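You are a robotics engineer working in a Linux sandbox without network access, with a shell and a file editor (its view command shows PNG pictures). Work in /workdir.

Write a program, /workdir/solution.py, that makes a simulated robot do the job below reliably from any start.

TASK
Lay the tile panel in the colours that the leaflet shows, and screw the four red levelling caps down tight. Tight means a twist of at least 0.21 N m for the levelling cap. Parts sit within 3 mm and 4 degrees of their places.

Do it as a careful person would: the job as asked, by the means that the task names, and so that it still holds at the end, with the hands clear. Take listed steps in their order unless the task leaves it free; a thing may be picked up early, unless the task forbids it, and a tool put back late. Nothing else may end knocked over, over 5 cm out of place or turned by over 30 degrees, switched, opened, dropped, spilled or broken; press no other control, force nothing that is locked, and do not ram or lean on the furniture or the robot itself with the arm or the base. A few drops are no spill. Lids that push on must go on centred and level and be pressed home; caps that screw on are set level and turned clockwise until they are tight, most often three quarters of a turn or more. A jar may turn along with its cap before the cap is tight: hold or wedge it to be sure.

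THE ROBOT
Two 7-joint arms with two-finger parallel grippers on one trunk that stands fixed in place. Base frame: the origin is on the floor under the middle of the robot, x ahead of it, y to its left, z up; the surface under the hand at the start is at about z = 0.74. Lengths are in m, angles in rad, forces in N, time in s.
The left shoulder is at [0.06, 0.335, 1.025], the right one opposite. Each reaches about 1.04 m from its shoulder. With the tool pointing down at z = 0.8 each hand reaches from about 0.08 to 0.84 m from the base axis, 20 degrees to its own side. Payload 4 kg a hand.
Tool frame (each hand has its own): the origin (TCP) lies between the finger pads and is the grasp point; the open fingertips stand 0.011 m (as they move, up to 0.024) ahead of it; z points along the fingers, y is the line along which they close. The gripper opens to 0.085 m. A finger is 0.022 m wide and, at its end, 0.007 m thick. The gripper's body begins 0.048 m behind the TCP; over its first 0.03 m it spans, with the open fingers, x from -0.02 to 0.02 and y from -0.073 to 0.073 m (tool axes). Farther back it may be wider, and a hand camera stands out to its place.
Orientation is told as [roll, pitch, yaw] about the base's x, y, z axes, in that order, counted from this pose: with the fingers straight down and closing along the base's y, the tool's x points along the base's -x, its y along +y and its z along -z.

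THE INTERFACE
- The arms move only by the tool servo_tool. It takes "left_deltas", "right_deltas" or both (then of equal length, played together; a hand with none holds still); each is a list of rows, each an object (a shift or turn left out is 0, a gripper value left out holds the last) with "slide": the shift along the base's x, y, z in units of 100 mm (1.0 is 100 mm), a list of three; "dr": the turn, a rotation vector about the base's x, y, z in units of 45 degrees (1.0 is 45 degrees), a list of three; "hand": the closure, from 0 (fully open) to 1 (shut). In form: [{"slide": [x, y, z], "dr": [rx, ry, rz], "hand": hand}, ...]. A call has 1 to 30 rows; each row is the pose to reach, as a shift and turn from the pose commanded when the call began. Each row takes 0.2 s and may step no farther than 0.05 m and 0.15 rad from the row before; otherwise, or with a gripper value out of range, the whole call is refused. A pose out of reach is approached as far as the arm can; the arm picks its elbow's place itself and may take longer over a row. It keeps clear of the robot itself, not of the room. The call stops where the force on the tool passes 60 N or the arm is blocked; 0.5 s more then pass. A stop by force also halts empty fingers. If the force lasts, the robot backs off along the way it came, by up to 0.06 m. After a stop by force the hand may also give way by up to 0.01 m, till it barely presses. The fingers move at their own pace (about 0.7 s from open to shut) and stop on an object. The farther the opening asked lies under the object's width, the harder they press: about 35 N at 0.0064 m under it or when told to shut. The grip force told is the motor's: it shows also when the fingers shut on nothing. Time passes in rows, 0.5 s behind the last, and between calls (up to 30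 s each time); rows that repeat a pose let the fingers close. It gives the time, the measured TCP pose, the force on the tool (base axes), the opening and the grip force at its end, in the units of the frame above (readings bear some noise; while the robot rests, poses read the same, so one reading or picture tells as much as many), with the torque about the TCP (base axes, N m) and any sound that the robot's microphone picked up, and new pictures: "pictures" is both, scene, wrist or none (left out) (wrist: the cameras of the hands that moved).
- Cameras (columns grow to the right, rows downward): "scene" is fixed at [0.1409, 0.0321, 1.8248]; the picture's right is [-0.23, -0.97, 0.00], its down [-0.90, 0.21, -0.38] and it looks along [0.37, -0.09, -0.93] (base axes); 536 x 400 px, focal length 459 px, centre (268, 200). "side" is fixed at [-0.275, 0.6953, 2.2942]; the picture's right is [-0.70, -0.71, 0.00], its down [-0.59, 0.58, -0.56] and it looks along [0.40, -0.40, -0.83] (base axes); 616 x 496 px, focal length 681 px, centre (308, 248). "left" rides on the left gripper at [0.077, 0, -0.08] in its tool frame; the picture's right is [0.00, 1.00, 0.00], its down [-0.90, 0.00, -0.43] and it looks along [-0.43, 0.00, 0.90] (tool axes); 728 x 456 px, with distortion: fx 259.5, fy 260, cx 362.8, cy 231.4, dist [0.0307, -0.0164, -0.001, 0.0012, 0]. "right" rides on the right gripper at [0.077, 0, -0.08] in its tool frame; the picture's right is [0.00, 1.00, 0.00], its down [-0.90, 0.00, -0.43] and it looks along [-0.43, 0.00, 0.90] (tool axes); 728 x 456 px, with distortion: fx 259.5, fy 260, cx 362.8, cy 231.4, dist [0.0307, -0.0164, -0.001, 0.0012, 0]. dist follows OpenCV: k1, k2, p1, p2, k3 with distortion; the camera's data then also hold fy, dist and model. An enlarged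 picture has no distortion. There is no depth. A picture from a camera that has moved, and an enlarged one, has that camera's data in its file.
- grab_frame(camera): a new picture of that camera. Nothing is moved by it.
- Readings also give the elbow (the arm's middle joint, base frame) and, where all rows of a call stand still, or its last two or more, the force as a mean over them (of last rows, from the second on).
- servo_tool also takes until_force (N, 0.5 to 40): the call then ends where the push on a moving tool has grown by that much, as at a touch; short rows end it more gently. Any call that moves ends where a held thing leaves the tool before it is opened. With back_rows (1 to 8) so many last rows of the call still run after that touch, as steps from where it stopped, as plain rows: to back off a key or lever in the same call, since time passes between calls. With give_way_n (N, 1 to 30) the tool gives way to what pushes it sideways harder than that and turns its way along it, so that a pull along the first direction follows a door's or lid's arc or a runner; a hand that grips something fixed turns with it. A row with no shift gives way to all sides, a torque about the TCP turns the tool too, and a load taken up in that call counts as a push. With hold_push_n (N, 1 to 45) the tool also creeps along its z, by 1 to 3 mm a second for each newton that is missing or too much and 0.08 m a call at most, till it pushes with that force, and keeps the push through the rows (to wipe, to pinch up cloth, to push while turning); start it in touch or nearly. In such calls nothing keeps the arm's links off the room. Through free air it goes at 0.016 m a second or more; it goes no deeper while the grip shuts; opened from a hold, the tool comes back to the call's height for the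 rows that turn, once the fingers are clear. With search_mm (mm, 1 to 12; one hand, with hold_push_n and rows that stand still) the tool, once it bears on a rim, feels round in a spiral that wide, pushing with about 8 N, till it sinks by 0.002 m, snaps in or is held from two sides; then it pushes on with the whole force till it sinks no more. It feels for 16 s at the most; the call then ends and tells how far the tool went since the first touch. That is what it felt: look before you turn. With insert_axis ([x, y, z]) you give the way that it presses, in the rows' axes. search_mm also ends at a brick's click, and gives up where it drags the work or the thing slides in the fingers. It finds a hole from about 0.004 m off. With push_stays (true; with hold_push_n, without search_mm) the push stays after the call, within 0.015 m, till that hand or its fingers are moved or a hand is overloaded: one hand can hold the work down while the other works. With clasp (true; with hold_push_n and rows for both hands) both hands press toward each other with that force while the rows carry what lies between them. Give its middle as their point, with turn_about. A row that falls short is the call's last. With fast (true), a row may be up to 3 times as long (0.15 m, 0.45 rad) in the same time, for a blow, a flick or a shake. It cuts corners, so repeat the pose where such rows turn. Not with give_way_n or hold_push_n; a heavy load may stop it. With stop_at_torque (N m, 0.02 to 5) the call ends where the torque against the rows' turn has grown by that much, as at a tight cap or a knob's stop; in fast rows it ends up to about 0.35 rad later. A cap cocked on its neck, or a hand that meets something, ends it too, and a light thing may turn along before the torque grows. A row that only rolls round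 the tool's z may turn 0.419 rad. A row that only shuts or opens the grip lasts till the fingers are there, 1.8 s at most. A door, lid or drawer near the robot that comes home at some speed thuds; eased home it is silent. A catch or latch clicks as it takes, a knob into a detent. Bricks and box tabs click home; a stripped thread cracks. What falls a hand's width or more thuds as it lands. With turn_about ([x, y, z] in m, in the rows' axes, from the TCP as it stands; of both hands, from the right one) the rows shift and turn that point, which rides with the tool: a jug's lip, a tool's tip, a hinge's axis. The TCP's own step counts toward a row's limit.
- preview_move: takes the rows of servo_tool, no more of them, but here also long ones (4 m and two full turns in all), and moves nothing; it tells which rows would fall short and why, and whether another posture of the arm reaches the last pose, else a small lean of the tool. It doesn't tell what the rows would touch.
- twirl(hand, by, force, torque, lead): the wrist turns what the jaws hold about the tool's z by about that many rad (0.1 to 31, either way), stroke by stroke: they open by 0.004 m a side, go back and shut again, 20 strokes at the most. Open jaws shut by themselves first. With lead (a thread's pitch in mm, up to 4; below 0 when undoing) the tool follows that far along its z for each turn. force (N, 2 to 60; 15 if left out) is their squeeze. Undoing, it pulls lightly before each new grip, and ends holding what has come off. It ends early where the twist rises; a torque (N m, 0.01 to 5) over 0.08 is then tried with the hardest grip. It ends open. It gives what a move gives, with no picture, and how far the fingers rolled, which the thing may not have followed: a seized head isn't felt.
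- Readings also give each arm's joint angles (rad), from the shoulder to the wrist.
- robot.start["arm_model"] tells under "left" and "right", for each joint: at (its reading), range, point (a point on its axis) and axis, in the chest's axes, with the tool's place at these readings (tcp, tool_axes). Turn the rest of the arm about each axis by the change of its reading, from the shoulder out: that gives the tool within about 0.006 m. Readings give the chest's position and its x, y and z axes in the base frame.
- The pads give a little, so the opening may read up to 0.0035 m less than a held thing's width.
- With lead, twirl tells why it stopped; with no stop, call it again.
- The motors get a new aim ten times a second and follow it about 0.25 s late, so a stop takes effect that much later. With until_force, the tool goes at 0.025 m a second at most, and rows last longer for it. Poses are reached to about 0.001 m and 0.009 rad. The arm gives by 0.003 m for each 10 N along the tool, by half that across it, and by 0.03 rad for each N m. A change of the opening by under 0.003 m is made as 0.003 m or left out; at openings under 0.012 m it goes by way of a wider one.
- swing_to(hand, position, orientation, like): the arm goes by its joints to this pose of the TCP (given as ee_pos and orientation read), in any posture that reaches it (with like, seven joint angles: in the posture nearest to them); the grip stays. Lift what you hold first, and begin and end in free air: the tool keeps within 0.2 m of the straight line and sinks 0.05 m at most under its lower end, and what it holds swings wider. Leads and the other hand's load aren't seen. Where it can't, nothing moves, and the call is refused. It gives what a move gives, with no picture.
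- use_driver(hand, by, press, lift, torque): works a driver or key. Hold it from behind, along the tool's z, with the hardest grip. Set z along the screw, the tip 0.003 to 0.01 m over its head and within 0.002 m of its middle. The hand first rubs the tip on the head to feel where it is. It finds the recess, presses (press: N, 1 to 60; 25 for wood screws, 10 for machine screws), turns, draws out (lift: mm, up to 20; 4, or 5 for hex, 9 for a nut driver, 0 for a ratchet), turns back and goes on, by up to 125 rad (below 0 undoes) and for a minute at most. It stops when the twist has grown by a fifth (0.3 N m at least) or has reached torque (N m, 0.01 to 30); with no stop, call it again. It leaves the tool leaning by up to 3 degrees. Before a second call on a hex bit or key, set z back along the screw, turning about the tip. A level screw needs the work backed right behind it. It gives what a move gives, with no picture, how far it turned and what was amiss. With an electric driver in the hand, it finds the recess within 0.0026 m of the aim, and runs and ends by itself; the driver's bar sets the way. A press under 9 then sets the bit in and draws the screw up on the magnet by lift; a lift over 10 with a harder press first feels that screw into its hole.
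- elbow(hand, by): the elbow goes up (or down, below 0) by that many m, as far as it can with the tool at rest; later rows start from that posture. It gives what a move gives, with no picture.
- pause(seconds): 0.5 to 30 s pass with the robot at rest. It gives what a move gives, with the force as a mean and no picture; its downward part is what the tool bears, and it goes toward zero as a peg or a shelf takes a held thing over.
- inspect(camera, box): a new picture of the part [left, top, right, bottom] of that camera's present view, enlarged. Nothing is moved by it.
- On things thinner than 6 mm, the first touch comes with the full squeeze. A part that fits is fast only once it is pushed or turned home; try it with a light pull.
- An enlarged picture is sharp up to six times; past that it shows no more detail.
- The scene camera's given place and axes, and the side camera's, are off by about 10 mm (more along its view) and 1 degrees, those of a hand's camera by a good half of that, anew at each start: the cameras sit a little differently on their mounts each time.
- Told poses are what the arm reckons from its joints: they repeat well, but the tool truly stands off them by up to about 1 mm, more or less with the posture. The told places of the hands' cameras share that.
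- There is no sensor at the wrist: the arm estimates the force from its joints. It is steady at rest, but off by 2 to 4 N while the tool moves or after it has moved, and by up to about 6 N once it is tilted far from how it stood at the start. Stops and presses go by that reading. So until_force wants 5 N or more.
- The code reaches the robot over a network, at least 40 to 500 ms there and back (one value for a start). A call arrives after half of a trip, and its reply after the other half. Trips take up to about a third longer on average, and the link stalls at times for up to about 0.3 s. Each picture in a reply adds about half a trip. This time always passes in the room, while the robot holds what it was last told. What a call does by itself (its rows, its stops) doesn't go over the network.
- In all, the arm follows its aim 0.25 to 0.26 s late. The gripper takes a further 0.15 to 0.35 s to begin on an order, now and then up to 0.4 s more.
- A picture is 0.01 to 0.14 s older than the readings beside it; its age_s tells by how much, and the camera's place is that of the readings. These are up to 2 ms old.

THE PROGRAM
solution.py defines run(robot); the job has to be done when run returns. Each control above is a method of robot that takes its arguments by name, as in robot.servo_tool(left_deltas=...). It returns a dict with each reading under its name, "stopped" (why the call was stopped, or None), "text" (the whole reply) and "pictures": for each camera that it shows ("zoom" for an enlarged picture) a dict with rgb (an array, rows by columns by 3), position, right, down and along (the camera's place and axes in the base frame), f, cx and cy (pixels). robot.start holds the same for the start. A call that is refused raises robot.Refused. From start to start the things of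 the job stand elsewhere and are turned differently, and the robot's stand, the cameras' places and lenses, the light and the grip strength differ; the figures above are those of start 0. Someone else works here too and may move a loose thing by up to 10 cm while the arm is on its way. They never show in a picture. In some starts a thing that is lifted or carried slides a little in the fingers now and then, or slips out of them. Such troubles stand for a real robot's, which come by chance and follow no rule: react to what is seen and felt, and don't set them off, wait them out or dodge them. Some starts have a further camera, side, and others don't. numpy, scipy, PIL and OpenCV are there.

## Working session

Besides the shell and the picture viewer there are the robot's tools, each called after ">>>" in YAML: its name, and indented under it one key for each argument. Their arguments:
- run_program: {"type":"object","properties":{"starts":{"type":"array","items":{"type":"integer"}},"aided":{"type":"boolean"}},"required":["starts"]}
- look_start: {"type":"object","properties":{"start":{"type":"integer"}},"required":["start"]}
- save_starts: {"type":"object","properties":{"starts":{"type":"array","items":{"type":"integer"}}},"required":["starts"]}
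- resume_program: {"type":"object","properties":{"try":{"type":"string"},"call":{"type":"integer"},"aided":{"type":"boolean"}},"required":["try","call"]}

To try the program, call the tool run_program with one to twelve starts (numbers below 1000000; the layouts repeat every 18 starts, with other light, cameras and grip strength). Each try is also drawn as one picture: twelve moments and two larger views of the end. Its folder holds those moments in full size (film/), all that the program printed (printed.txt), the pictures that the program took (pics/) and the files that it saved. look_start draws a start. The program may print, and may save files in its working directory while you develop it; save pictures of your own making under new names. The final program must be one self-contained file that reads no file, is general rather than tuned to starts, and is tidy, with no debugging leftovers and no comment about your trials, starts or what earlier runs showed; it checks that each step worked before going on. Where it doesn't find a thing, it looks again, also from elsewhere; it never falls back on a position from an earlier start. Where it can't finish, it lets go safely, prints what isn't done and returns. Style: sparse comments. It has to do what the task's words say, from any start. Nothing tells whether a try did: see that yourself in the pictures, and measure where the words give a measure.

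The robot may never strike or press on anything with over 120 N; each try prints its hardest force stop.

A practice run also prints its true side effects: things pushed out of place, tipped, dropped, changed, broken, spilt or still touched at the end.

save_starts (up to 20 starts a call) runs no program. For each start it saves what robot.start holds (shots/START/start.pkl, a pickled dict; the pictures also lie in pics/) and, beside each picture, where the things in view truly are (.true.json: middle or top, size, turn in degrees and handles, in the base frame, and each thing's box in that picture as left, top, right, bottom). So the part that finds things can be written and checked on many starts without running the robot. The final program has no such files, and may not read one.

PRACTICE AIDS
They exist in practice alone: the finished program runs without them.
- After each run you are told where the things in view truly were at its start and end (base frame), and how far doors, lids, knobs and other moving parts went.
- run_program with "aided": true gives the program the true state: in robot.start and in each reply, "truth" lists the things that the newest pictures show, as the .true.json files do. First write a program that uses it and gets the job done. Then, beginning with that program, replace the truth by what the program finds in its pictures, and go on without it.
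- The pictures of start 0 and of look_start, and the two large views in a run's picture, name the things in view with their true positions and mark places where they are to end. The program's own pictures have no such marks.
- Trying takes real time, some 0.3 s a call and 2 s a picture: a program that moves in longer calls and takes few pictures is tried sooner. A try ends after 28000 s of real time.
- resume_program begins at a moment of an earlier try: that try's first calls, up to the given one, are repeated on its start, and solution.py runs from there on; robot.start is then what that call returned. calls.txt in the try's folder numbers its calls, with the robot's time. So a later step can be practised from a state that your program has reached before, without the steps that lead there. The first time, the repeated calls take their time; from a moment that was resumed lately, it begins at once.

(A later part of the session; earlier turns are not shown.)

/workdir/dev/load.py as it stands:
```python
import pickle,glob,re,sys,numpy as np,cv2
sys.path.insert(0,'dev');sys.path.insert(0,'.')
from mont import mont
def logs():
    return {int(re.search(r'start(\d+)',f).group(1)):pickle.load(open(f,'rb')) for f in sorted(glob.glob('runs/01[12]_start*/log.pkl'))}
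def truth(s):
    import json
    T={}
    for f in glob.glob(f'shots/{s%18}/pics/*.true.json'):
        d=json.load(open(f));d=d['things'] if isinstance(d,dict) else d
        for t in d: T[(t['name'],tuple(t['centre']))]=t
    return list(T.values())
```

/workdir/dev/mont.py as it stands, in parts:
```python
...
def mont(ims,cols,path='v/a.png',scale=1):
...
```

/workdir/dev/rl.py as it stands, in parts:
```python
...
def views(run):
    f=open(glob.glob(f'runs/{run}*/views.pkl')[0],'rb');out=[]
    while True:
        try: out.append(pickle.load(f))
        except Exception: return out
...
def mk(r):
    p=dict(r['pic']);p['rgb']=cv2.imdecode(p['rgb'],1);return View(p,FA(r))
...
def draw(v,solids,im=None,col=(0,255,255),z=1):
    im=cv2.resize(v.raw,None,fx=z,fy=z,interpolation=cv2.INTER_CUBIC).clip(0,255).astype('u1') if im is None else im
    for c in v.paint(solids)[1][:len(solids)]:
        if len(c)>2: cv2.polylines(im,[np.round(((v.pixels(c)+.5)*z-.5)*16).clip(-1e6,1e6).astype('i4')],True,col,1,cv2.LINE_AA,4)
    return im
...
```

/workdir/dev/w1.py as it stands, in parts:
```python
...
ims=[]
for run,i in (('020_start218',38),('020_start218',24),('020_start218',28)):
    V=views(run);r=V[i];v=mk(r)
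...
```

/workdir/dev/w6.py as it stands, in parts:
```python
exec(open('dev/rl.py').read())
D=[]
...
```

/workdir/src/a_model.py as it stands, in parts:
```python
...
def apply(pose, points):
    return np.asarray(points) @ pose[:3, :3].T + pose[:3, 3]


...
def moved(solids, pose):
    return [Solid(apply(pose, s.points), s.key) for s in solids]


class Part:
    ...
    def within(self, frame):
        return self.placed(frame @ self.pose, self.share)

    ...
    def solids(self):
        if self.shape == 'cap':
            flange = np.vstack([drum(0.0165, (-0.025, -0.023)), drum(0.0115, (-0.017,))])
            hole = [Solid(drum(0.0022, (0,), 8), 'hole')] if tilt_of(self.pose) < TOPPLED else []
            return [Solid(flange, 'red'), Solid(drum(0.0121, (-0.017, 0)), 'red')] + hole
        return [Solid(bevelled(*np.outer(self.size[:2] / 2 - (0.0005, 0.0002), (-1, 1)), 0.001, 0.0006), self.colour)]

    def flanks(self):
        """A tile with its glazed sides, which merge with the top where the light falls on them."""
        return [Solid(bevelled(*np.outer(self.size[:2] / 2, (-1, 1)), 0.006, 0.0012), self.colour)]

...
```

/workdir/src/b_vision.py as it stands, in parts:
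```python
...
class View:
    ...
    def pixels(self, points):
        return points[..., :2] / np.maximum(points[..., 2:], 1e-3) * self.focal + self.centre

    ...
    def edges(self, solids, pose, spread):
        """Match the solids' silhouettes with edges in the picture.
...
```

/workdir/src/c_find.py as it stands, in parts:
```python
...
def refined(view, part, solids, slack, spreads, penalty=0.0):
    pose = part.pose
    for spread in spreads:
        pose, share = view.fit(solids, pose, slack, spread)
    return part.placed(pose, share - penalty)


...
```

>>> run_program:
  starts: [218,224,226,227,229,230]
  aided: true

```text
start 218: the program ran to its end; ended at 545 s after 264 calls; force stops 0; side effects: none; picture: runs/021_start218/film.png
truly, at the start (base frame, m): tile backer board middle [0.57, 0.098, 0.763], turned -61.0 degrees; green wall tile middle [0.504, 0.42, 0.755], turned -90.0 degrees; white wall tile middle [0.674, 0.479, 0.755], turned 79.0 degrees; white half tile middle [0.515, -0.277, 0.755], turned -90.0 degrees; yellow wall tile middle [0.448, -0.248, 0.755], turned 88.0 degrees; green half tile middle [0.515, -0.181, 0.755], turned -90.0 degrees; white wall tile middle [0.406, 0.388, 0.755], turned -116.0 degrees; green wall tile middle [0.576, 0.42, 0.755], turned -90.0 degrees; blue border tile middle [0.575, -0.228, 0.755], turned -90.0 degrees; blue border tile middle [0.632, -0.306, 0.755], turned 89.0 degrees; levelling cap middle [0.62, -0.171, 0.761], turned -176.0 degrees; levelling cap middle [0.678, -0.203, 0.761], turned -90.0 degrees; levelling cap middle [0.678, -0.251, 0.761], turned -90.0 degrees; levelling cap middle [0.678, -0.299, 0.761], turned -90.0 degrees; small tile board middle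 [0.558, -0.228, 0.744], turned -90.0 degrees; long tile board middle [0.54, 0.42, 0.744], turned -90.0 degrees
truly, at the end (base frame, m): tile backer board middle [0.57, 0.098, 0.763], turned -61.0 degrees; green wall tile middle [0.484, 0.134, 0.767], turned -61.0 degrees; white wall tile middle [0.554, 0.007, 0.767], turned 119.0 degrees; white half tile middle [0.51, 0.19, 0.767], turned -61.0 degrees; yellow wall tile middle [0.563, 0.095, 0.767], turned 119.0 degrees; green half tile middle [0.616, -0.001, 0.767], turned -61.0 degrees; white wall tile middle [0.572, 0.182, 0.767], turned -62.0 degrees; green wall tile middle [0.642, 0.055, 0.767], turned -61.0 degrees; blue border tile middle [0.604, 0.2, 0.767], turned -61.0 degrees; blue border tile middle [0.674, 0.073, 0.77], turned 117.0 degrees; levelling cap middle [0.62, -0.171, 0.761], turned -176.0 degrees; levelling cap middle [0.678, -0.203, 0.761], turned -90.0 degrees; levelling cap middle [0.678, -0.251, 0.761], turned -90.0 degrees; levelling cap middle [0.678, -0.299, 0.761], turned -90.0 degrees; long tile board middle [0.54, 0.42, 0.744], turned -90.0 degrees; small tile board middle [0.558, -0.228, 0.744], turned -90.0 degrees
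Stopped: test ends.
Not done: levelling cap, levelling cap, levelling cap, levelling cap
clock 545 real 639 views 66 drops 4

start 224: the program ran to its end; ended at 722 s after 323 calls; force stops 0; side effects: none; picture: runs/021_start224/film.png
truly, at the start (base frame, m): tile backer board middle [0.479, -0.01, 0.763], turned -168.0 degrees; green wall tile middle [0.488, 0.34, 0.755], turned -67.0 degrees; white wall tile middle [0.621, 0.396, 0.755], turned -67.0 degrees; white half tile middle [0.447, -0.335, 0.755], turned -85.0 degrees; yellow wall tile middle [0.371, -0.293, 0.755], turned -85.0 degrees; green half tile middle [0.438, -0.239, 0.755], turned -85.0 degrees; white wall tile middle [0.397, 0.347, 0.755], turned -74.0 degrees; green wall tile middle [0.555, 0.368, 0.755], turned -67.0 degrees; blue border tile middle [0.502, -0.281, 0.755], turned -85.0 degrees; blue border tile middle [0.549, -0.277, 0.755], turned -85.0 degrees; levelling cap middle [0.598, -0.2, 0.761], turned -85.0 degrees; levelling cap middle [0.603, -0.248, 0.761], turned -85.0 degrees; levelling cap middle [0.607, -0.296, 0.761], turned -85.0 degrees; levelling cap middle [0.606, -0.366, 0.761], turned 147.0 degrees; small tile board middle [0.485, -0.283, 0.744], turned -85.0 degrees; tile leaflet middle [0.847, 0.078, 0.873], turned -94.0 degrees
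truly, at the end (base frame, m): tile backer board middle [0.479, -0.01, 0.763], turned -168.0 degrees; green wall tile middle [0.417, -0.065, 0.767], turned -168.0 degrees; white wall tile middle [0.396, 0.032, 0.767], turned -169.0 degrees; white half tile middle [0.584, 0.02, 0.767], turned 12.0 degrees; yellow wall tile middle [0.477, -0.002, 0.767], turned 12.0 degrees; green half tile middle [0.371, -0.024, 0.767], turned 12.0 degrees; white wall tile middle [0.559, -0.037, 0.767], turned -168.0 degrees; green wall tile middle [0.538, 0.062, 0.767], turned 12.0 degrees; blue border tile middle [0.566, -0.074, 0.77], turned 11.0 degrees; blue border tile middle [0.57, -0.276, 0.759], turned -87.0 degrees; levelling cap middle [0.598, -0.2, 0.761], turned -85.0 degrees; levelling cap middle [0.603, -0.248, 0.761], turned -85.0 degrees; levelling cap middle [0.607, -0.296, 0.761], turned -85.0 degrees; levelling cap middle [0.606, -0.366, 0.761], turned 147.0 degrees; long tile board middle [0.521, 0.354, 0.744], turned -67.0 degrees; small tile board middle [0.485, -0.283, 0.744], turned -85.0 degrees
Stopped: no blue border tile could be picked up.
Not done: blue border tile, blue border tile, levelling cap, levelling cap, levelling cap, levelling cap
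clock 722 real 882 views 84 drops 3

start 226: the program ran to its end; ended at 470 s after 248 calls; force stops 0; side effects: none; picture: runs/021_start226/film.png
truly, at the start (base frame, m): tile backer board middle [0.547, 0.157, 0.763], turned 169.0 degrees; green wall tile middle [0.504, 0.42, 0.755], turned -90.0 degrees; white wall tile middle [0.671, 0.403, 0.755], turned 54.0 degrees; white half tile middle [0.51, -0.311, 0.755], turned -75.0 degrees; yellow wall tile middle [0.431, -0.316, 0.755], turned -64.0 degrees; green half tile middle [0.485, -0.218, 0.755], turned -75.0 degrees; white wall tile middle [0.416, 0.508, 0.755], turned -94.0 degrees; green wall tile middle [0.576, 0.42, 0.755], turned -90.0 degrees; blue border tile middle [0.555, -0.249, 0.755], turned -75.0 degrees; blue border tile middle [0.601, -0.236, 0.755], turned -75.0 degrees; levelling cap middle [0.636, -0.152, 0.761], turned -75.0 degrees; levelling cap middle [0.648, -0.198, 0.761], turned -75.0 degrees; levelling cap middle [0.661, -0.245, 0.761], turned -75.0 degrees; levelling cap middle [0.674, -0.291, 0.761], turned -75.0 degrees; small tile board middle [0.539, -0.253, 0.744], turned -75.0 degrees; long tile board middle [0.54, 0.42, 0.744], turned -90.0 degrees
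truly, at the end (base frame, m): tile backer board middle [0.547, 0.157, 0.763], turned 169.0 degrees; green wall tile middle [0.63, 0.202, 0.77], turned -11.0 degrees; white wall tile middle [0.487, 0.228, 0.767], turned -11.0 degrees; white half tile middle [0.655, 0.144, 0.767], turned -12.0 degrees; yellow wall tile middle [0.549, 0.165, 0.767], turned -11.0 degrees; green half tile middle [0.442, 0.186, 0.767], turned -11.0 degrees; white wall tile middle [0.611, 0.102, 0.767], turned 169.0 degrees; green wall tile middle [0.468, 0.13, 0.767], turned -11.0 degrees; blue border tile middle [0.46, 0.093, 0.77], turned -13.0 degrees; blue border tile middle [0.603, 0.065, 0.767], turned -11.0 degrees; levelling cap middle [0.636, -0.152, 0.761], turned -75.0 degrees; levelling cap middle [0.648, -0.198, 0.761], turned -75.0 degrees; levelling cap middle [0.661, -0.245, 0.761], turned -75.0 degrees; levelling cap middle [0.674, -0.291, 0.761], turned -75.0 degrees; long tile board middle [0.54, 0.42, 0.744], turned -90.0 degrees; small tile board middle [0.539, -0.253, 0.744], turned -75.0 degrees
Stopped: test ends.
Not done: levelling cap, levelling cap, levelling cap, levelling cap
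clock 470 real 582 views 68 drops 3

start 227: the program ran to its end; ended at 738 s after 322 calls; force stops 0; side effects: none; picture: runs/021_start227/film.png
truly, at the start (base frame, m): tile backer board middle [0.603, -0.075, 0.763], turned -6.0 degrees; green wall tile middle [0.559, 0.314, 0.755], turned -98.0 degrees; white wall tile middle [0.696, 0.26, 0.755], turned -103.0 degrees; white half tile middle [0.555, -0.414, 0.755], turned -92.0 degrees; yellow wall tile middle [0.46, -0.409, 0.755], turned -84.0 degrees; green half tile middle [0.559, -0.318, 0.755], turned -92.0 degrees; white wall tile middle [0.488, 0.324, 0.755], turned -98.0 degrees; green wall tile middle [0.631, 0.304, 0.755], turned -98.0 degrees; blue border tile middle [0.609, -0.458, 0.755], turned -98.0 degrees; blue border tile middle [0.664, -0.37, 0.755], turned -92.0 degrees; levelling cap middle [0.72, -0.282, 0.761], turned 93.0 degrees; levelling cap middle [0.721, -0.348, 0.761], turned -92.0 degrees; levelling cap middle [0.613, -0.329, 0.761], turned 100.0 degrees; levelling cap middle [0.717, -0.444, 0.761], turned -92.0 degrees; small tile board middle [0.6, -0.368, 0.744], turned -92.0 degrees; long tile board middle [0.595, 0.309, 0.744], turned -98.0 degrees
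truly, at the end (base frame, m): tile backer board middle [0.603, -0.075, 0.763], turned -6.0 degrees; green wall tile middle [0.525, -0.126, 0.767], turned -6.0 degrees; white wall tile middle [0.696, 0.26, 0.755], turned -103.0 degrees; white half tile middle [0.494, -0.072, 0.767], turned -6.0 degrees; yellow wall tile middle [0.602, -0.083, 0.767], turned -6.0 degrees; green half tile middle [0.461, 0.117, 0.746], turned 0.0 degrees; white wall tile middle [0.67, -0.14, 0.767], turned 174.0 degrees; green wall tile middle [0.631, 0.304, 0.755], turned -98.0 degrees; blue border tile middle [0.609, -0.458, 0.755], turned -98.0 degrees; blue border tile middle [0.664, -0.37, 0.755], turned -92.0 degrees; levelling cap middle [0.72, -0.282, 0.761], turned 93.0 degrees; levelling cap middle [0.721, -0.348, 0.761], turned -92.0 degrees; levelling cap middle [0.613, -0.329, 0.761], turned 100.0 degrees; levelling cap middle [0.717, -0.444, 0.761], turned -92.0 degrees; small tile board middle [0.6, -0.368, 0.744], turned -92.0 degrees; long tile board middle [0.595, 0.309, 0.744], turned -98.0 degrees
Stopped: the green half tile would not go into its place.
Not done: green half tile, white long tile, green long tile, blue border tile, blue border tile, levelling cap, levelling cap, levelling cap, levelling cap
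clock 738 real 903 views 90 drops 1

start 229: the program ran to its end; ended at 614 s after 277 calls; force stops 0; side effects: none; picture: runs/021_start229/film.png
truly, at the start (base frame, m): tile backer board middle [0.64, 0.102, 0.763], turned 70.0 degrees; green wall tile middle [0.575, 0.42, 0.755], turned -87.0 degrees; white wall tile middle [0.741, 0.393, 0.755], turned 83.0 degrees; white half tile middle [0.589, -0.26, 0.755], turned -87.0 degrees; yellow wall tile middle [0.515, -0.216, 0.755], turned -87.0 degrees; green half tile middle [0.584, -0.164, 0.755], turned -87.0 degrees; white wall tile middle [0.503, 0.416, 0.755], turned -87.0 degrees; green wall tile middle [0.665, 0.405, 0.755], turned 97.0 degrees; blue border tile middle [0.646, -0.208, 0.755], turned -87.0 degrees; blue border tile middle [0.693, -0.206, 0.755], turned -87.0 degrees; levelling cap middle [0.745, -0.131, 0.761], turned -87.0 degrees; levelling cap middle [0.748, -0.179, 0.761], turned -87.0 degrees; levelling cap middle [0.75, -0.227, 0.761], turned -87.0 degrees; levelling cap middle [0.753, -0.275, 0.761], turned -87.0 degrees; long tile board middle [0.611, 0.422, 0.744], turned -87.0 degrees; small tile board middle [0.629, -0.209, 0.744], turned -87.0 degrees
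truly, at the end (base frame, m): tile backer board middle [0.64, 0.102, 0.763], turned 70.0 degrees; green wall tile middle [0.671, 0.014, 0.767], turned -109.0 degrees; white wall tile middle [0.576, 0.047, 0.767], turned 70.0 degrees; white half tile middle [0.611, -0.003, 0.767], turned 70.0 degrees; yellow wall tile middle [0.648, 0.099, 0.767], turned -110.0 degrees; green half tile middle [0.683, 0.201, 0.767], turned -110.0 degrees; white wall tile middle [0.719, 0.151, 0.767], turned -110.0 degrees; green wall tile middle [0.625, 0.183, 0.767], turned 70.0 degrees; blue border tile middle [0.539, 0.06, 0.77], turned -109.0 degrees; blue border tile middle [0.589, 0.196, 0.767], turned -110.0 degrees; levelling cap middle [0.745, -0.131, 0.761], turned -87.0 degrees; levelling cap middle [0.748, -0.179, 0.761], turned -87.0 degrees; levelling cap middle [0.75, -0.227, 0.761], turned -87.0 degrees; levelling cap middle [0.753, -0.275, 0.761], turned -87.0 degrees; long tile board middle [0.611, 0.422, 0.744], turned -87.0 degrees
Stopped: test ends.
Not done: levelling cap, levelling cap, levelling cap, levelling cap
clock 614 real 688 views 69 drops 4

start 230: the program ran to its end; ended at 552 s after 249 calls; force stops 0; side effects: none; picture: runs/021_start230/film.png
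truly, at the start (base frame, m): tile backer board middle [0.607, 0.061, 0.763], turned -88.0 degrees; green wall tile middle [0.609, 0.37, 0.755], turned -87.0 degrees; white wall tile middle [0.774, 0.37, 0.755], turned 103.0 degrees; white half tile middle [0.597, -0.337, 0.755], turned -89.0 degrees; yellow wall tile middle [0.525, -0.29, 0.755], turned -89.0 degrees; green half tile middle [0.596, -0.241, 0.755], turned -89.0 degrees; white wall tile middle [0.506, 0.432, 0.755], turned -93.0 degrees; green wall tile middle [0.681, 0.374, 0.755], turned -87.0 degrees; blue border tile middle [0.657, -0.289, 0.755], turned -89.0 degrees; blue border tile middle [0.704, -0.288, 0.755], turned -89.0 degrees; levelling cap middle [0.759, -0.216, 0.761], turned -89.0 degrees; levelling cap middle [0.76, -0.264, 0.761], turned -89.0 degrees; levelling cap middle [0.76, -0.312, 0.761], turned -89.0 degrees; levelling cap middle [0.76, -0.36, 0.761], turned -89.0 degrees; small tile board middle [0.64, -0.289, 0.744], turned -89.0 degrees; long tile board middle [0.645, 0.372, 0.744], turned -87.0 degrees
truly, at the end (base frame, m): tile backer board middle [0.607, 0.061, 0.763], turned -88.0 degrees; green wall tile middle [0.547, 0.132, 0.767], turned -88.0 degrees; white wall tile middle [0.646, 0.135, 0.767], turned 92.0 degrees; white half tile middle [0.595, 0.169, 0.767], turned 92.0 degrees; yellow wall tile middle [0.599, 0.061, 0.767], turned 92.0 degrees; green half tile middle [0.603, -0.048, 0.767], turned -88.0 degrees; white wall tile middle [0.552, -0.013, 0.767], turned -88.0 degrees; green wall tile middle [0.652, -0.01, 0.767], turned -88.0 degrees; blue border tile middle [0.689, -0.008, 0.767], turned -88.0 degrees; blue border tile middle [0.684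, 0.136, 0.767], turned -88.0 degrees; levelling cap middle [0.759, -0.216, 0.761], turned -89.0 degrees; levelling cap middle [0.76, -0.264, 0.761], turned -89.0 degrees; levelling cap middle [0.76, -0.312, 0.761], turned -89.0 degrees; levelling cap middle [0.76, -0.36, 0.761], turned -89.0 degrees; long tile board middle [0.645, 0.372, 0.744], turned -87.0 degrees; small tile board middle [0.64, -0.289, 0.744], turned -89.0 degrees
Stopped: test ends.
Not done: levelling cap, levelling cap, levelling cap, levelling cap
clock 552 real 645 views 62 drops 4
```

```bash
cd /workdir; for s in 218 224 226 229 230; do echo "## $s"; grep -E "PERTURB|seated|sweep|picked False|DROPPED|review" runs/021_start$s/trace.txt | awk '/review$/{r=1} /review ->/{r=0} {if(r && /True/ && /tilt 0/) next; print}' | sed 's/ tile//; s/seated //; s/  */ /g; s/!!!! DROPPED.*/D/' | awk '/PERTURB/{p=$0;getline n; if(n~/ D$/) getline n; if(n~/True/ && n~/tilt 0/){ok=ok" "$3":"$4","$5; next} print p; print n; next} {print} END{print "ok:" ok}' | cut -c1-130; done
```

```text
## 218
 117.7 PERTURB low -2.8 1.6 0.002
 129.3 green long False [-3.5 0.5 0. -0. 0. -4.6] 0.79 TRUE [-3. 0.6 2.2] tilt 2
 129.3 sweep
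 140.8 green long True [ 0. 0.3 0. 0. 0. -3.8] 0.96 TRUE [ 0.3 0. -0.7] tilt 0
 159.0 PERTURB drop -6.0 -5.3 -0.025
 163.4 white long False [ -3.4 -1.8 6.2 -134.9 22.4 -28.8] 0.8 TRUE [-5. -2.7 4.4] tilt 8
 163.4 sweep
 175.1 white long False [ 1. -0.5 4.3 -119.9 -11.1 -25.7] 0.78 TRUE [ 0.2 -1. 2.6] tilt 8
 175.1 sweep
 198.9 white long True [ 0.5 0.2 0. -0. -0. 6.5] 0.93 TRUE [-0.8 0.3 -0.7] tilt 0
 219.1 PERTURB low -5.1 -0.2 0.007
 230.3 white half False [ -5.2 -0.2 0. -0. -0. -14.7] 0.59 TRUE [-6.7 -0.3 2.4] tilt 5
 230.3 sweep
 256.3 white half True [-0.9 -0.1 0. -0. -0. 1. ] 0.62 TRUE [-0.8 -0.6 -0.5] tilt 0
 299.5 PERTURB drop 5.8 2.6 -0.003
 304.8 green half False [ 2.6 1.4 6.4 137.5 -69.4 -23.2] 0.79 TRUE [3.8 1.5 4.4] tilt 9
 304.8 sweep
 315.9 green half True [-0.5 0. 0. 0. -0. 5.5] 0.93 TRUE [-0.3 -0.2 -0.7] tilt 0
 337.5 PERTURB low 2.7 -1.9 -0.018
 347.9 white long False [ 3.2 -0.6 3.1 -5.8 -46. -8.5] 0.83 TRUE [ 3.5 -0.1 2.7] tilt 3
 347.9 sweep
 359.4 white long True [ 0.8 -0.3 -0. -0. 0. -3.1] 0.96 TRUE [ 1.1 0.8 -0.2] tilt 0
 373.6 picked False w 0.0593
 395.9 PERTURB low -4.8 -0.5 -0.005
 406.9 green long False [-3.6 0.2 3.1 -5.1 47.9 -3.5] 0.84 TRUE [-4. 0.6 2.7] tilt 3
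 406.9 sweep
 422.8 green long True [-0.1 0.2 0. 0. 0. -1. ] 0.96 TRUE [ 0.7 0.4 -0.3] tilt 0
 441.0 PERTURB drop -3.8 0.5 -0.017
 447.2 blue border False [ -6.4 0.4 -0. 0. -0. -25.3] 0.9 TRUE [-6.2 0.5 2.6] tilt 3
 447.2 sweep
 458.9 blue border True [ 0.4 -0.8 -0. 0. -0. -2.1] 0.96 TRUE [-0. -0.6 -0.4] tilt 0
 510.9 PERTURB low -0.8 -4.5 -0.023
 521.7 blue border False [ 0.7 0.8 6.6 -232.8 -45.4 -32. ] 0.76 TRUE [ 0.6 -0.4 2.6] tilt 20
 521.7 sweep
 536.6 blue border True [ 0.2 0.5 0. 0. 0. -27.5] 0.83 TRUE [ 0.5 -0.9 2.6] tilt 20
 536.6 review
 539.2 blue border True [ 0.1 0.2 0. 0. 0. -31.4] 0.84 TRUE [ 0.2 -0.2 2.7] tilt 20
 539.2 review -> True
ok: drop:-3.5,-3.4
## 224
 133.9 PERTURB low 2.3 4.0 -0.052
 144.7 green long False [ 1.1 2.9 0. -0. 0. -54.7] 0.85 TRUE [1.1 3.6 2.5] tilt 7
 144.7 sweep
 159.1 green long True [ 0. -0.4 -0. -0. -0. 3.9] 0.9 TRUE [ 0.4 -0.7 -0.5] tilt 0
 178.4 PERTURB low 1.7 2.5 -0.055
 187.9 white long False [ 1.1 1.9 0. -0. -0. -52.3] 0.85 TRUE [0.6 2.1 2.8] tilt 8
 187.9 sweep
 201.9 white long True [ 0. 0.1 -0. -0. -0. -7.6] 0.93 TRUE [ 0.5 0.1 -0.4] tilt 0
 224.4 PERTURB low 0.3 -3.0 -0.004
 234.7 white half False [ -0.8 -1.8 2. -159.9 -44.9 -21.7] 0.83 TRUE [ 0.1 -2.8 3. ] tilt 8
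 234.7 sweep
 248.7 white half True [-0.6 -0. 0. -0. -0. -2.1] 0.92 TRUE [-0.4 -0.3 -0.1] tilt 0
 273.0 PERTURB low -0.6 5.4 -0.022
 282.1 yellow long False [ -0.3 5.7 0. -0. -0. -22.4] 0.88 TRUE [-0.2 5.9 2.6] tilt 9
 282.1 sweep
 296.7 yellow long True [ 0.2 -0.5 -0. -0. -0. -0.8] 0.92 TRUE [ 0.3 -0.1 -0.4] tilt 0
 324.1 PERTURB drop 2.4 2.0 -0.017
 329.1 green half False [ 3. -0.6 1.5 -7.3 -86.1 -12.7] 0.86 TRUE [ 1.9 -0.7 3. ] tilt 5
 329.1 sweep
 339.7 green half True [-0.4 -0.5 0. -0. -0. -4. ] 0.92 TRUE [-0.7 -0.2 -0.1] tilt 0
 359.5 PERTURB low -3.3 -2.2 0.027
 368.8 white long False [-3.5 -0.6 3. 0.6 37.7 14.1] 0.85 TRUE [-3.7 -0.6 2.4] tilt 2
 368.8 sweep
 379.8 white long True [-0.2 -0. -0. 0. -0. 8.1] 0.94 TRUE [-0.2 0.5 -0.6] tilt 0
 400.6 PERTURB low -3.2 3.4 0.001
 406.5 green long False [-4.6 -0.7 2.8 -7.3 36.6 4.1] 0.84 TRUE [-4.8 -0.9 2.6] tilt 3
 406.5 sweep
 417.3 green long True [-1.5 -0.4 0. 0. -0. 1.8] 0.92 TRUE [-0.9 -0.6 -0.3] tilt 0
 442.8 D
 463.7 PERTURB low 1.6 3.1 0.003
 472.5 blue border False [ -0.6 -1.4 0.3 296.5 -37.6 -14.1] 0.85 TRUE [0.4 0.8 2.7] tilt 19
 472.5 sweep
 486.6 blue border False [ -0.6 -1.5 1. 319.3 -24.6 -16.7] 0.85 TRUE [0. 0.4 2.7] tilt 19
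 492.8 blue border False [ 0. -1.5 -0.1 294.3 37. -29.9] 0.84 TRUE [-0.6 0.4 2.9] tilt 19
 492.8 sweep
 507.0 blue border False [ -0.6 -1.4 1.3 333. -19.4 -16.6] 0.86 TRUE [-0. 0.8 2.6] tilt 19
 531.4 picked False w 0.0336
 547.4 picked False w 0.0339
 562.3 picked False w 0.0345
 578.5 picked False w 0.0336
 592.8 picked False w 0.0339
 610.3 picked False w 0.0339
 626.4 picked False w 0.0339
 685.6 picked False w 0.0345
ok:
## 226
 108.5 PERTURB drop 0.7 -6.3 -0.03
 112.2 green long True [ 0.1 -1.9 0. 0. -0. 7.4] 0.82 TRUE [-0.2 -1.9 2.9] tilt 8
 128.4 PERTURB low -0.7 4.0 0.001
 136.8 white long False [ -0.9 2.9 3.4 148.2 -2.9 -2.1] 0.86 TRUE [0. 3.6 3. ] tilt 8
 136.8 sweep
 150.7 white long True [ 0. 0.1 0. -0. -0. 38.5] 0.85 TRUE [ 0.1 -0.1 3. ] tilt 8
 199.4 PERTURB drop 4.5 -4.8 -0.04
 203.2 white half False [ 4.3 -1. 2.1 -4.1 -84.3 -37.7] 0.87 TRUE [ 3.8 -1.5 3. ] tilt 5
 203.2 sweep
 213.4 white half True [ -0.2 -0.2 0. -0. -0. -14.2] 0.92 TRUE [0.6 0.1 0. ] tilt 0
 308.9 PERTURB low -4.6 -2.6 -0.031
 319.1 white long False [ -4.2 0.5 3.1 -4.2 42.2 -23. ] 0.85 TRUE [-4.7 0. 3. ] tilt 3
 319.1 sweep
 329.5 white long True [-0.2 -0.2 0. -0. -0. -8. ] 0.96 TRUE [-0.2 -0.5 -0.1] tilt 0
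 442.9 PERTURB low 2.8 2.7 -0.046
 451.7 blue border True [ 0.3 -0.7 -0. 0. 0. -34.4] 0.88 TRUE [0.7 0.5 1.9] tilt 19
 451.7 review
 457.2 green long False [ 0.2 -1. 2.8 -176.6 -11. 9.1] 0.85 TRUE [-0.8 -1.4 2.7] tilt 8
 457.2 blue border True [ -0. -0.3 0. 0. -0. -35. ] 0.93 TRUE [0.1 0.7 2.7] tilt 19
 466.5 green long True [ 0.7 -1.6 0. 0. -0. 9.3] 0.78 TRUE [ 0.5 -1.4 2.9] tilt 8
 466.5 review -> True
ok: drop:-2.5,3.7 low:-2.3,5.0 low:-3.4,-1.9 low:3.1,1.3
## 229
 117.5 PERTURB drop 3.5 5.6 0.032
 122.9 green long False [ 1.5 5.2 13.3 135.8 -147.1 7.2] 0.86 TRUE [ 3. 6.5 12.6] tilt 12
 122.9 sweep
 139.4 green long True [-0.2 -0.4 0. -0. -0. 0.7] 0.98 TRUE [ 0.7 0.5 -0.5] tilt 0
 159.1 PERTURB low -2.3 -3.8 0.006
 169.6 white long False [ -1. -3.3 4.4 -143.2 7.1 2.5] 0.86 TRUE [-0.1 -2.8 2.2] tilt 8
 169.6 sweep
 185.8 white long False [ -0.7 -0. 4.2 -134.1 9.7 -37.7] 0.81 TRUE [-0.3 -0.1 2.5] tilt 8
 185.8 sweep
 201.4 white long False [ 0.9 0.3 4.2 -132.4 -1.1 -38.6] 0.8 TRUE [0.3 0.6 2.4] tilt 8
 201.4 sweep
 217.4 white long False [ -0.6 -0. 4.2 -138.9 9.9 -38. ] 0.81 TRUE [-0.3 0.2 2.5] tilt 8
 217.4 sweep
 264.4 white long True [ 0.1 -0.4 0. -0. -0. -2. ] 0.98 TRUE [ 0.6 1.2 -0.7] tilt 0
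 324.2 PERTURB low 3.1 -1.5 0.013
 334.7 yellow long False [ 3. -0.2 3.4 1. -38.4 -2.1] 0.84 TRUE [3.6 1. 2.2] tilt 2
 334.7 sweep
 347.0 yellow long True [-0.5 -0.3 -0. -0. 0. -1. ] 0.96 TRUE [ 0.8 0.9 -1. ] tilt 0
 368.3 PERTURB low -2.6 -2.0 -0.031
 380.0 green half False [ -1.2 -1.3 3.2 -138.4 3.6 -47.3] 0.83 TRUE [-0.2 -0.4 2.1] tilt 8
 380.0 sweep
 396.2 green half True [-0.7 0.4 0. 0. -0. -2.8] 0.95 TRUE [-0.7 2.1 -0.9] tilt 0
 414.7 PERTURB drop 3.8 3.7 -0.005
 419.8 white long False [ 4.3 0.1 4.8 142. -25.9 -50.5] 0.84 TRUE [5.4 1.9 4.1] tilt 8
 419.8 sweep
 432.8 white long False [ -0.8 0.9 4.1 134.1 7.4 -21.5] 0.82 TRUE [0.4 2.3 2.3] tilt 8
 432.8 sweep
 448.8 white long True [-0.6 -0.2 -0. -0. -0. -0.3] 0.96 TRUE [ 0.3 1.4 -0.8] tilt 0
 467.7 PERTURB low -1.2 4.0 0.003
 479.7 green long False [ -0.2 3.2 3. 120.7 -0.3 1.2] 0.85 TRUE [0.3 5.1 2.3] tilt 8
 479.7 sweep
 496.0 green long True [-1. -0.3 0. -0. -0. -0.1] 0.95 TRUE [-0.4 1. -0.5] tilt 0
 519.4 PERTURB drop 1.4 8.3 0.035
 524.7 blue border True [-0.7 1.3 0. -0. 0. 14.8] 0.8 TRUE [-0.4 2.2 1.6] tilt 20
 604.9 review
 607.8 blue border True [ 0.1 2.3 -0. 0. -0. 12.8] 0.94 TRUE [0.8 3.1 2.5] tilt 20
 607.8 review -> True
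ok: drop:-3.4,0.9 low:-1.7,-4.4
## 230
 114.9 PERTURB drop -4.2 -3.1 -0.018
 120.0 green long False [-3.1 -0.9 2.7 2.1 43.2 12.1] 0.84 TRUE [-3.6 -0.4 2.9] tilt 3
 120.0 sweep
 132.2 green long True [ 0.1 -0.1 -0. 0. -0. 3.6] 0.98 TRUE [-0.7 0.7 0.2] tilt 0
 152.2 PERTURB low -4.2 -2.0 0.008
 161.9 white long False [-4. -0.6 2.4 -3.6 45.1 17. ] 0.84 TRUE [-4.6 -0. 3. ] tilt 3
 161.9 sweep
 174.7 white long True [ 0. -0.1 0. 0. -0. 7.7] 0.98 TRUE [-0.5 0.5 0.1] tilt 0
 267.9 PERTURB drop -4.3 -0.2 0.004
 273.1 yellow long False [-2.9 -0.6 3.3 0.5 43. 7.4] 0.84 TRUE [-2.3 -0. 2.5] tilt 2
 273.1 sweep
 301.7 yellow long True [-0.2 -0.3 -0. -0. 0. 2.7] 0.97 TRUE [-1.1 -0.2 -0.3] tilt 0
 363.4 PERTURB drop -1.0 5.5 -0.018
 368.4 white long False [ 0.3 2.9 2.8 142.8 -1.3 8.9] 0.87 TRUE [-0.2 4.6 3.4] tilt 8
 368.4 sweep
 384.2 white long True [-0.2 -0.4 -0. -0. 0. 0.2] 0.97 TRUE [-0.5 -0.9 0.2] tilt 0
 403.2 PERTURB low 3.7 2.4 0.028
 413.9 green long False [ 4.3 2. 3.7 67.1 -40.2 26.9] 0.85 TRUE [3.8 1.9 4.6] tilt 5
 413.9 sweep
 438.7 green long True [ 0.1 -0. -0. -0. 0. 7.3] 0.98 TRUE [-0.1 0.3 0.6] tilt 0
 542.0 review
 545.7 review -> True
ok: low:-2.8,1.7 low:-5.3,1.4 low:3.5,-4.0 drop:-2.5,2.4
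```

```bash
cd /workdir; grep -n "install green half" runs/021_start227/trace.txt; awk '/install green half/{p=1} p' runs/021_start227/trace.txt | grep -E "pick |set_down|held|hover|board" | head -22 | cut -c1-170
```

```text
122: 243.5 ==== install green half tile [ 0.10875 -0.0075 ] call 110
 247.2 pick right green half tile [0.5586 -0.3191 0.7610 y1.532 t0.000] grip [-10.    0.  -16.8] open 0.055 stretch 0.504
 257.1  view 34 pick right [0.5593 -0.3089 0.8280 y1.532 t0.000] q7 -1.25 res [0.2 0.2 0.2] call 118
 257.1   held [-10.    0.  -16.7   0.    2.    0. ] -> [-10.2  -0.1 -16.7  -0.    2.    0. ] 0.79
 261.0  view 35 hover right [0.7006 -0.0933 0.8279 y3.042 t0.004] q7 -0.38 res [ 0.  -0.4  0.3] call 120
 261.0   held [-10.2  -0.1 -16.7  -0.    2.    0. ] -> [-10.    0.2 -16.7  -0.    2.    0. ] 0.54
 261.0   board True 0.62 [ 0.1 -0.   0.1  0.2  0.4 -1. ]
 271.9   board True 0.66 [-0.3  0.2 -0.2 -0.1  0.1 -2.1]
 287.1   board True 0.7 [ 0.3  0.1  0.2  0.1 -0.2  2.4]
 300.7   board True 0.69 [-0.6  1.1 -0.2  0.   0.3 -7. ]
 310.6   board True 0.71 [ 0.3 -1.3  0.2 -0.  -0.2  7.8]
 320.3 pick right green half tile [0.7141 -0.0938 0.7730 y3.050 t0.000] grip [  0.    0.  -16.8] open 0.059 stretch 0.701
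 333.1  view 42 pick right [0.7145 -0.0943 0.8328 y3.049 t0.004] q7 -0.39 res [ 0.3 -0.3  0.1] call 149
 333.1   held [  1.4   0.  -21.6   0.   -2.    0. ] -> [  1.2  -0.1 -21.6   0.   -2.   -0.1] 0.43
 335.9  view 43 hover right [0.7111 -0.0933 0.8328 y3.049 t0.004] q7 -0.39 res [-0.3  0.3  0.3] call 151
 335.9   held [  1.2  -0.1 -21.6   0.   -2.   -0.1] -> [  5.1  -0.3 -22.9  -0.   69.5  -0.6] 0.39
 335.9   board True 0.69 [-0.1  0.3  0.1  0.  -0.1 -2.6]
 335.9 set_down
 351.2 pick right green half tile [0.4605 0.1171 0.7520 y3.135 t0.000] grip [  0.    0.  -16.8] open 0.059 stretch 0.607
 361.9  view 45 pick right [0.4607 0.1175 0.8286 y3.133 t0.004] q7 -0.76 res [0.1 0.3 0.4] call 164
 361.9   held [  0.2   0.  -17.1   0.    0.    0. ] -> [  0.4  -0.1 -17.1  -0.    0.   -0.1] 0.55
 366.4  view 46 hover right [0.7104 -0.0936 0.8278 y3.046 t0.004] q7 -0.39 res [-0.2 -0.  -0.2] call 166
 366.4   held [  0.4  -0.1 -17.1  -0.    0.   -0.1] -> [  2.8  -0.5 -21.   -0.  -24.3   0.4] 0.46
```

```bash
cd /workdir; cat > dev/w9.py <<'E'
exec(open('dev/rl.py').read());from mont import mont
ims=[];ims2=[]
for run,i in (('021_start227',46),('020_start218',37),('020_start224',30)):
    V=views(run);r=V[i];v=mk(r);h=Part(*r['held'])
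    z=3
    im=cv2.resize(v.raw,None,fx=z,fy=z,interpolation=cv2.INTER_CUBIC).clip(0,255).astype('u1')
    S=h.flanks()+h.solids();g=refined(v,h.within(v.hand),S,(0.01,0.001,1e-4,1e-4,5e-4,0.002),[0.0015]);pose=g.pose
    im2=draw(v,moved(S,pose),im.copy(),(0,0,255),z)
    pts,pl,w,e=v.edges(S,pose,0.0005)
    P=apply(np.linalg.inv(v.camera)@pose,pts);miss=np.sum(P*pl,1)
    for c,m in zip(v.pixels(P),miss): cv2.circle(im2,tuple(np.round((c+.5)*z-.5).astype(int)),2,(255,0,0) if abs(m)>0.0006 else (0,160,0),-1)
    print(len(pts),e,g.share)
    ims.append(im[500:1100,363*z-300:363*z+300]);ims2.append(im2[500:1100,363*z-300:363*z+300])
mont(ims+ims2,3)
E
python3 dev/w9.py
```

```text
36 63 0.43817728184573884
45 61 0.44383599099164917
49 60 0.5895438574748957
```

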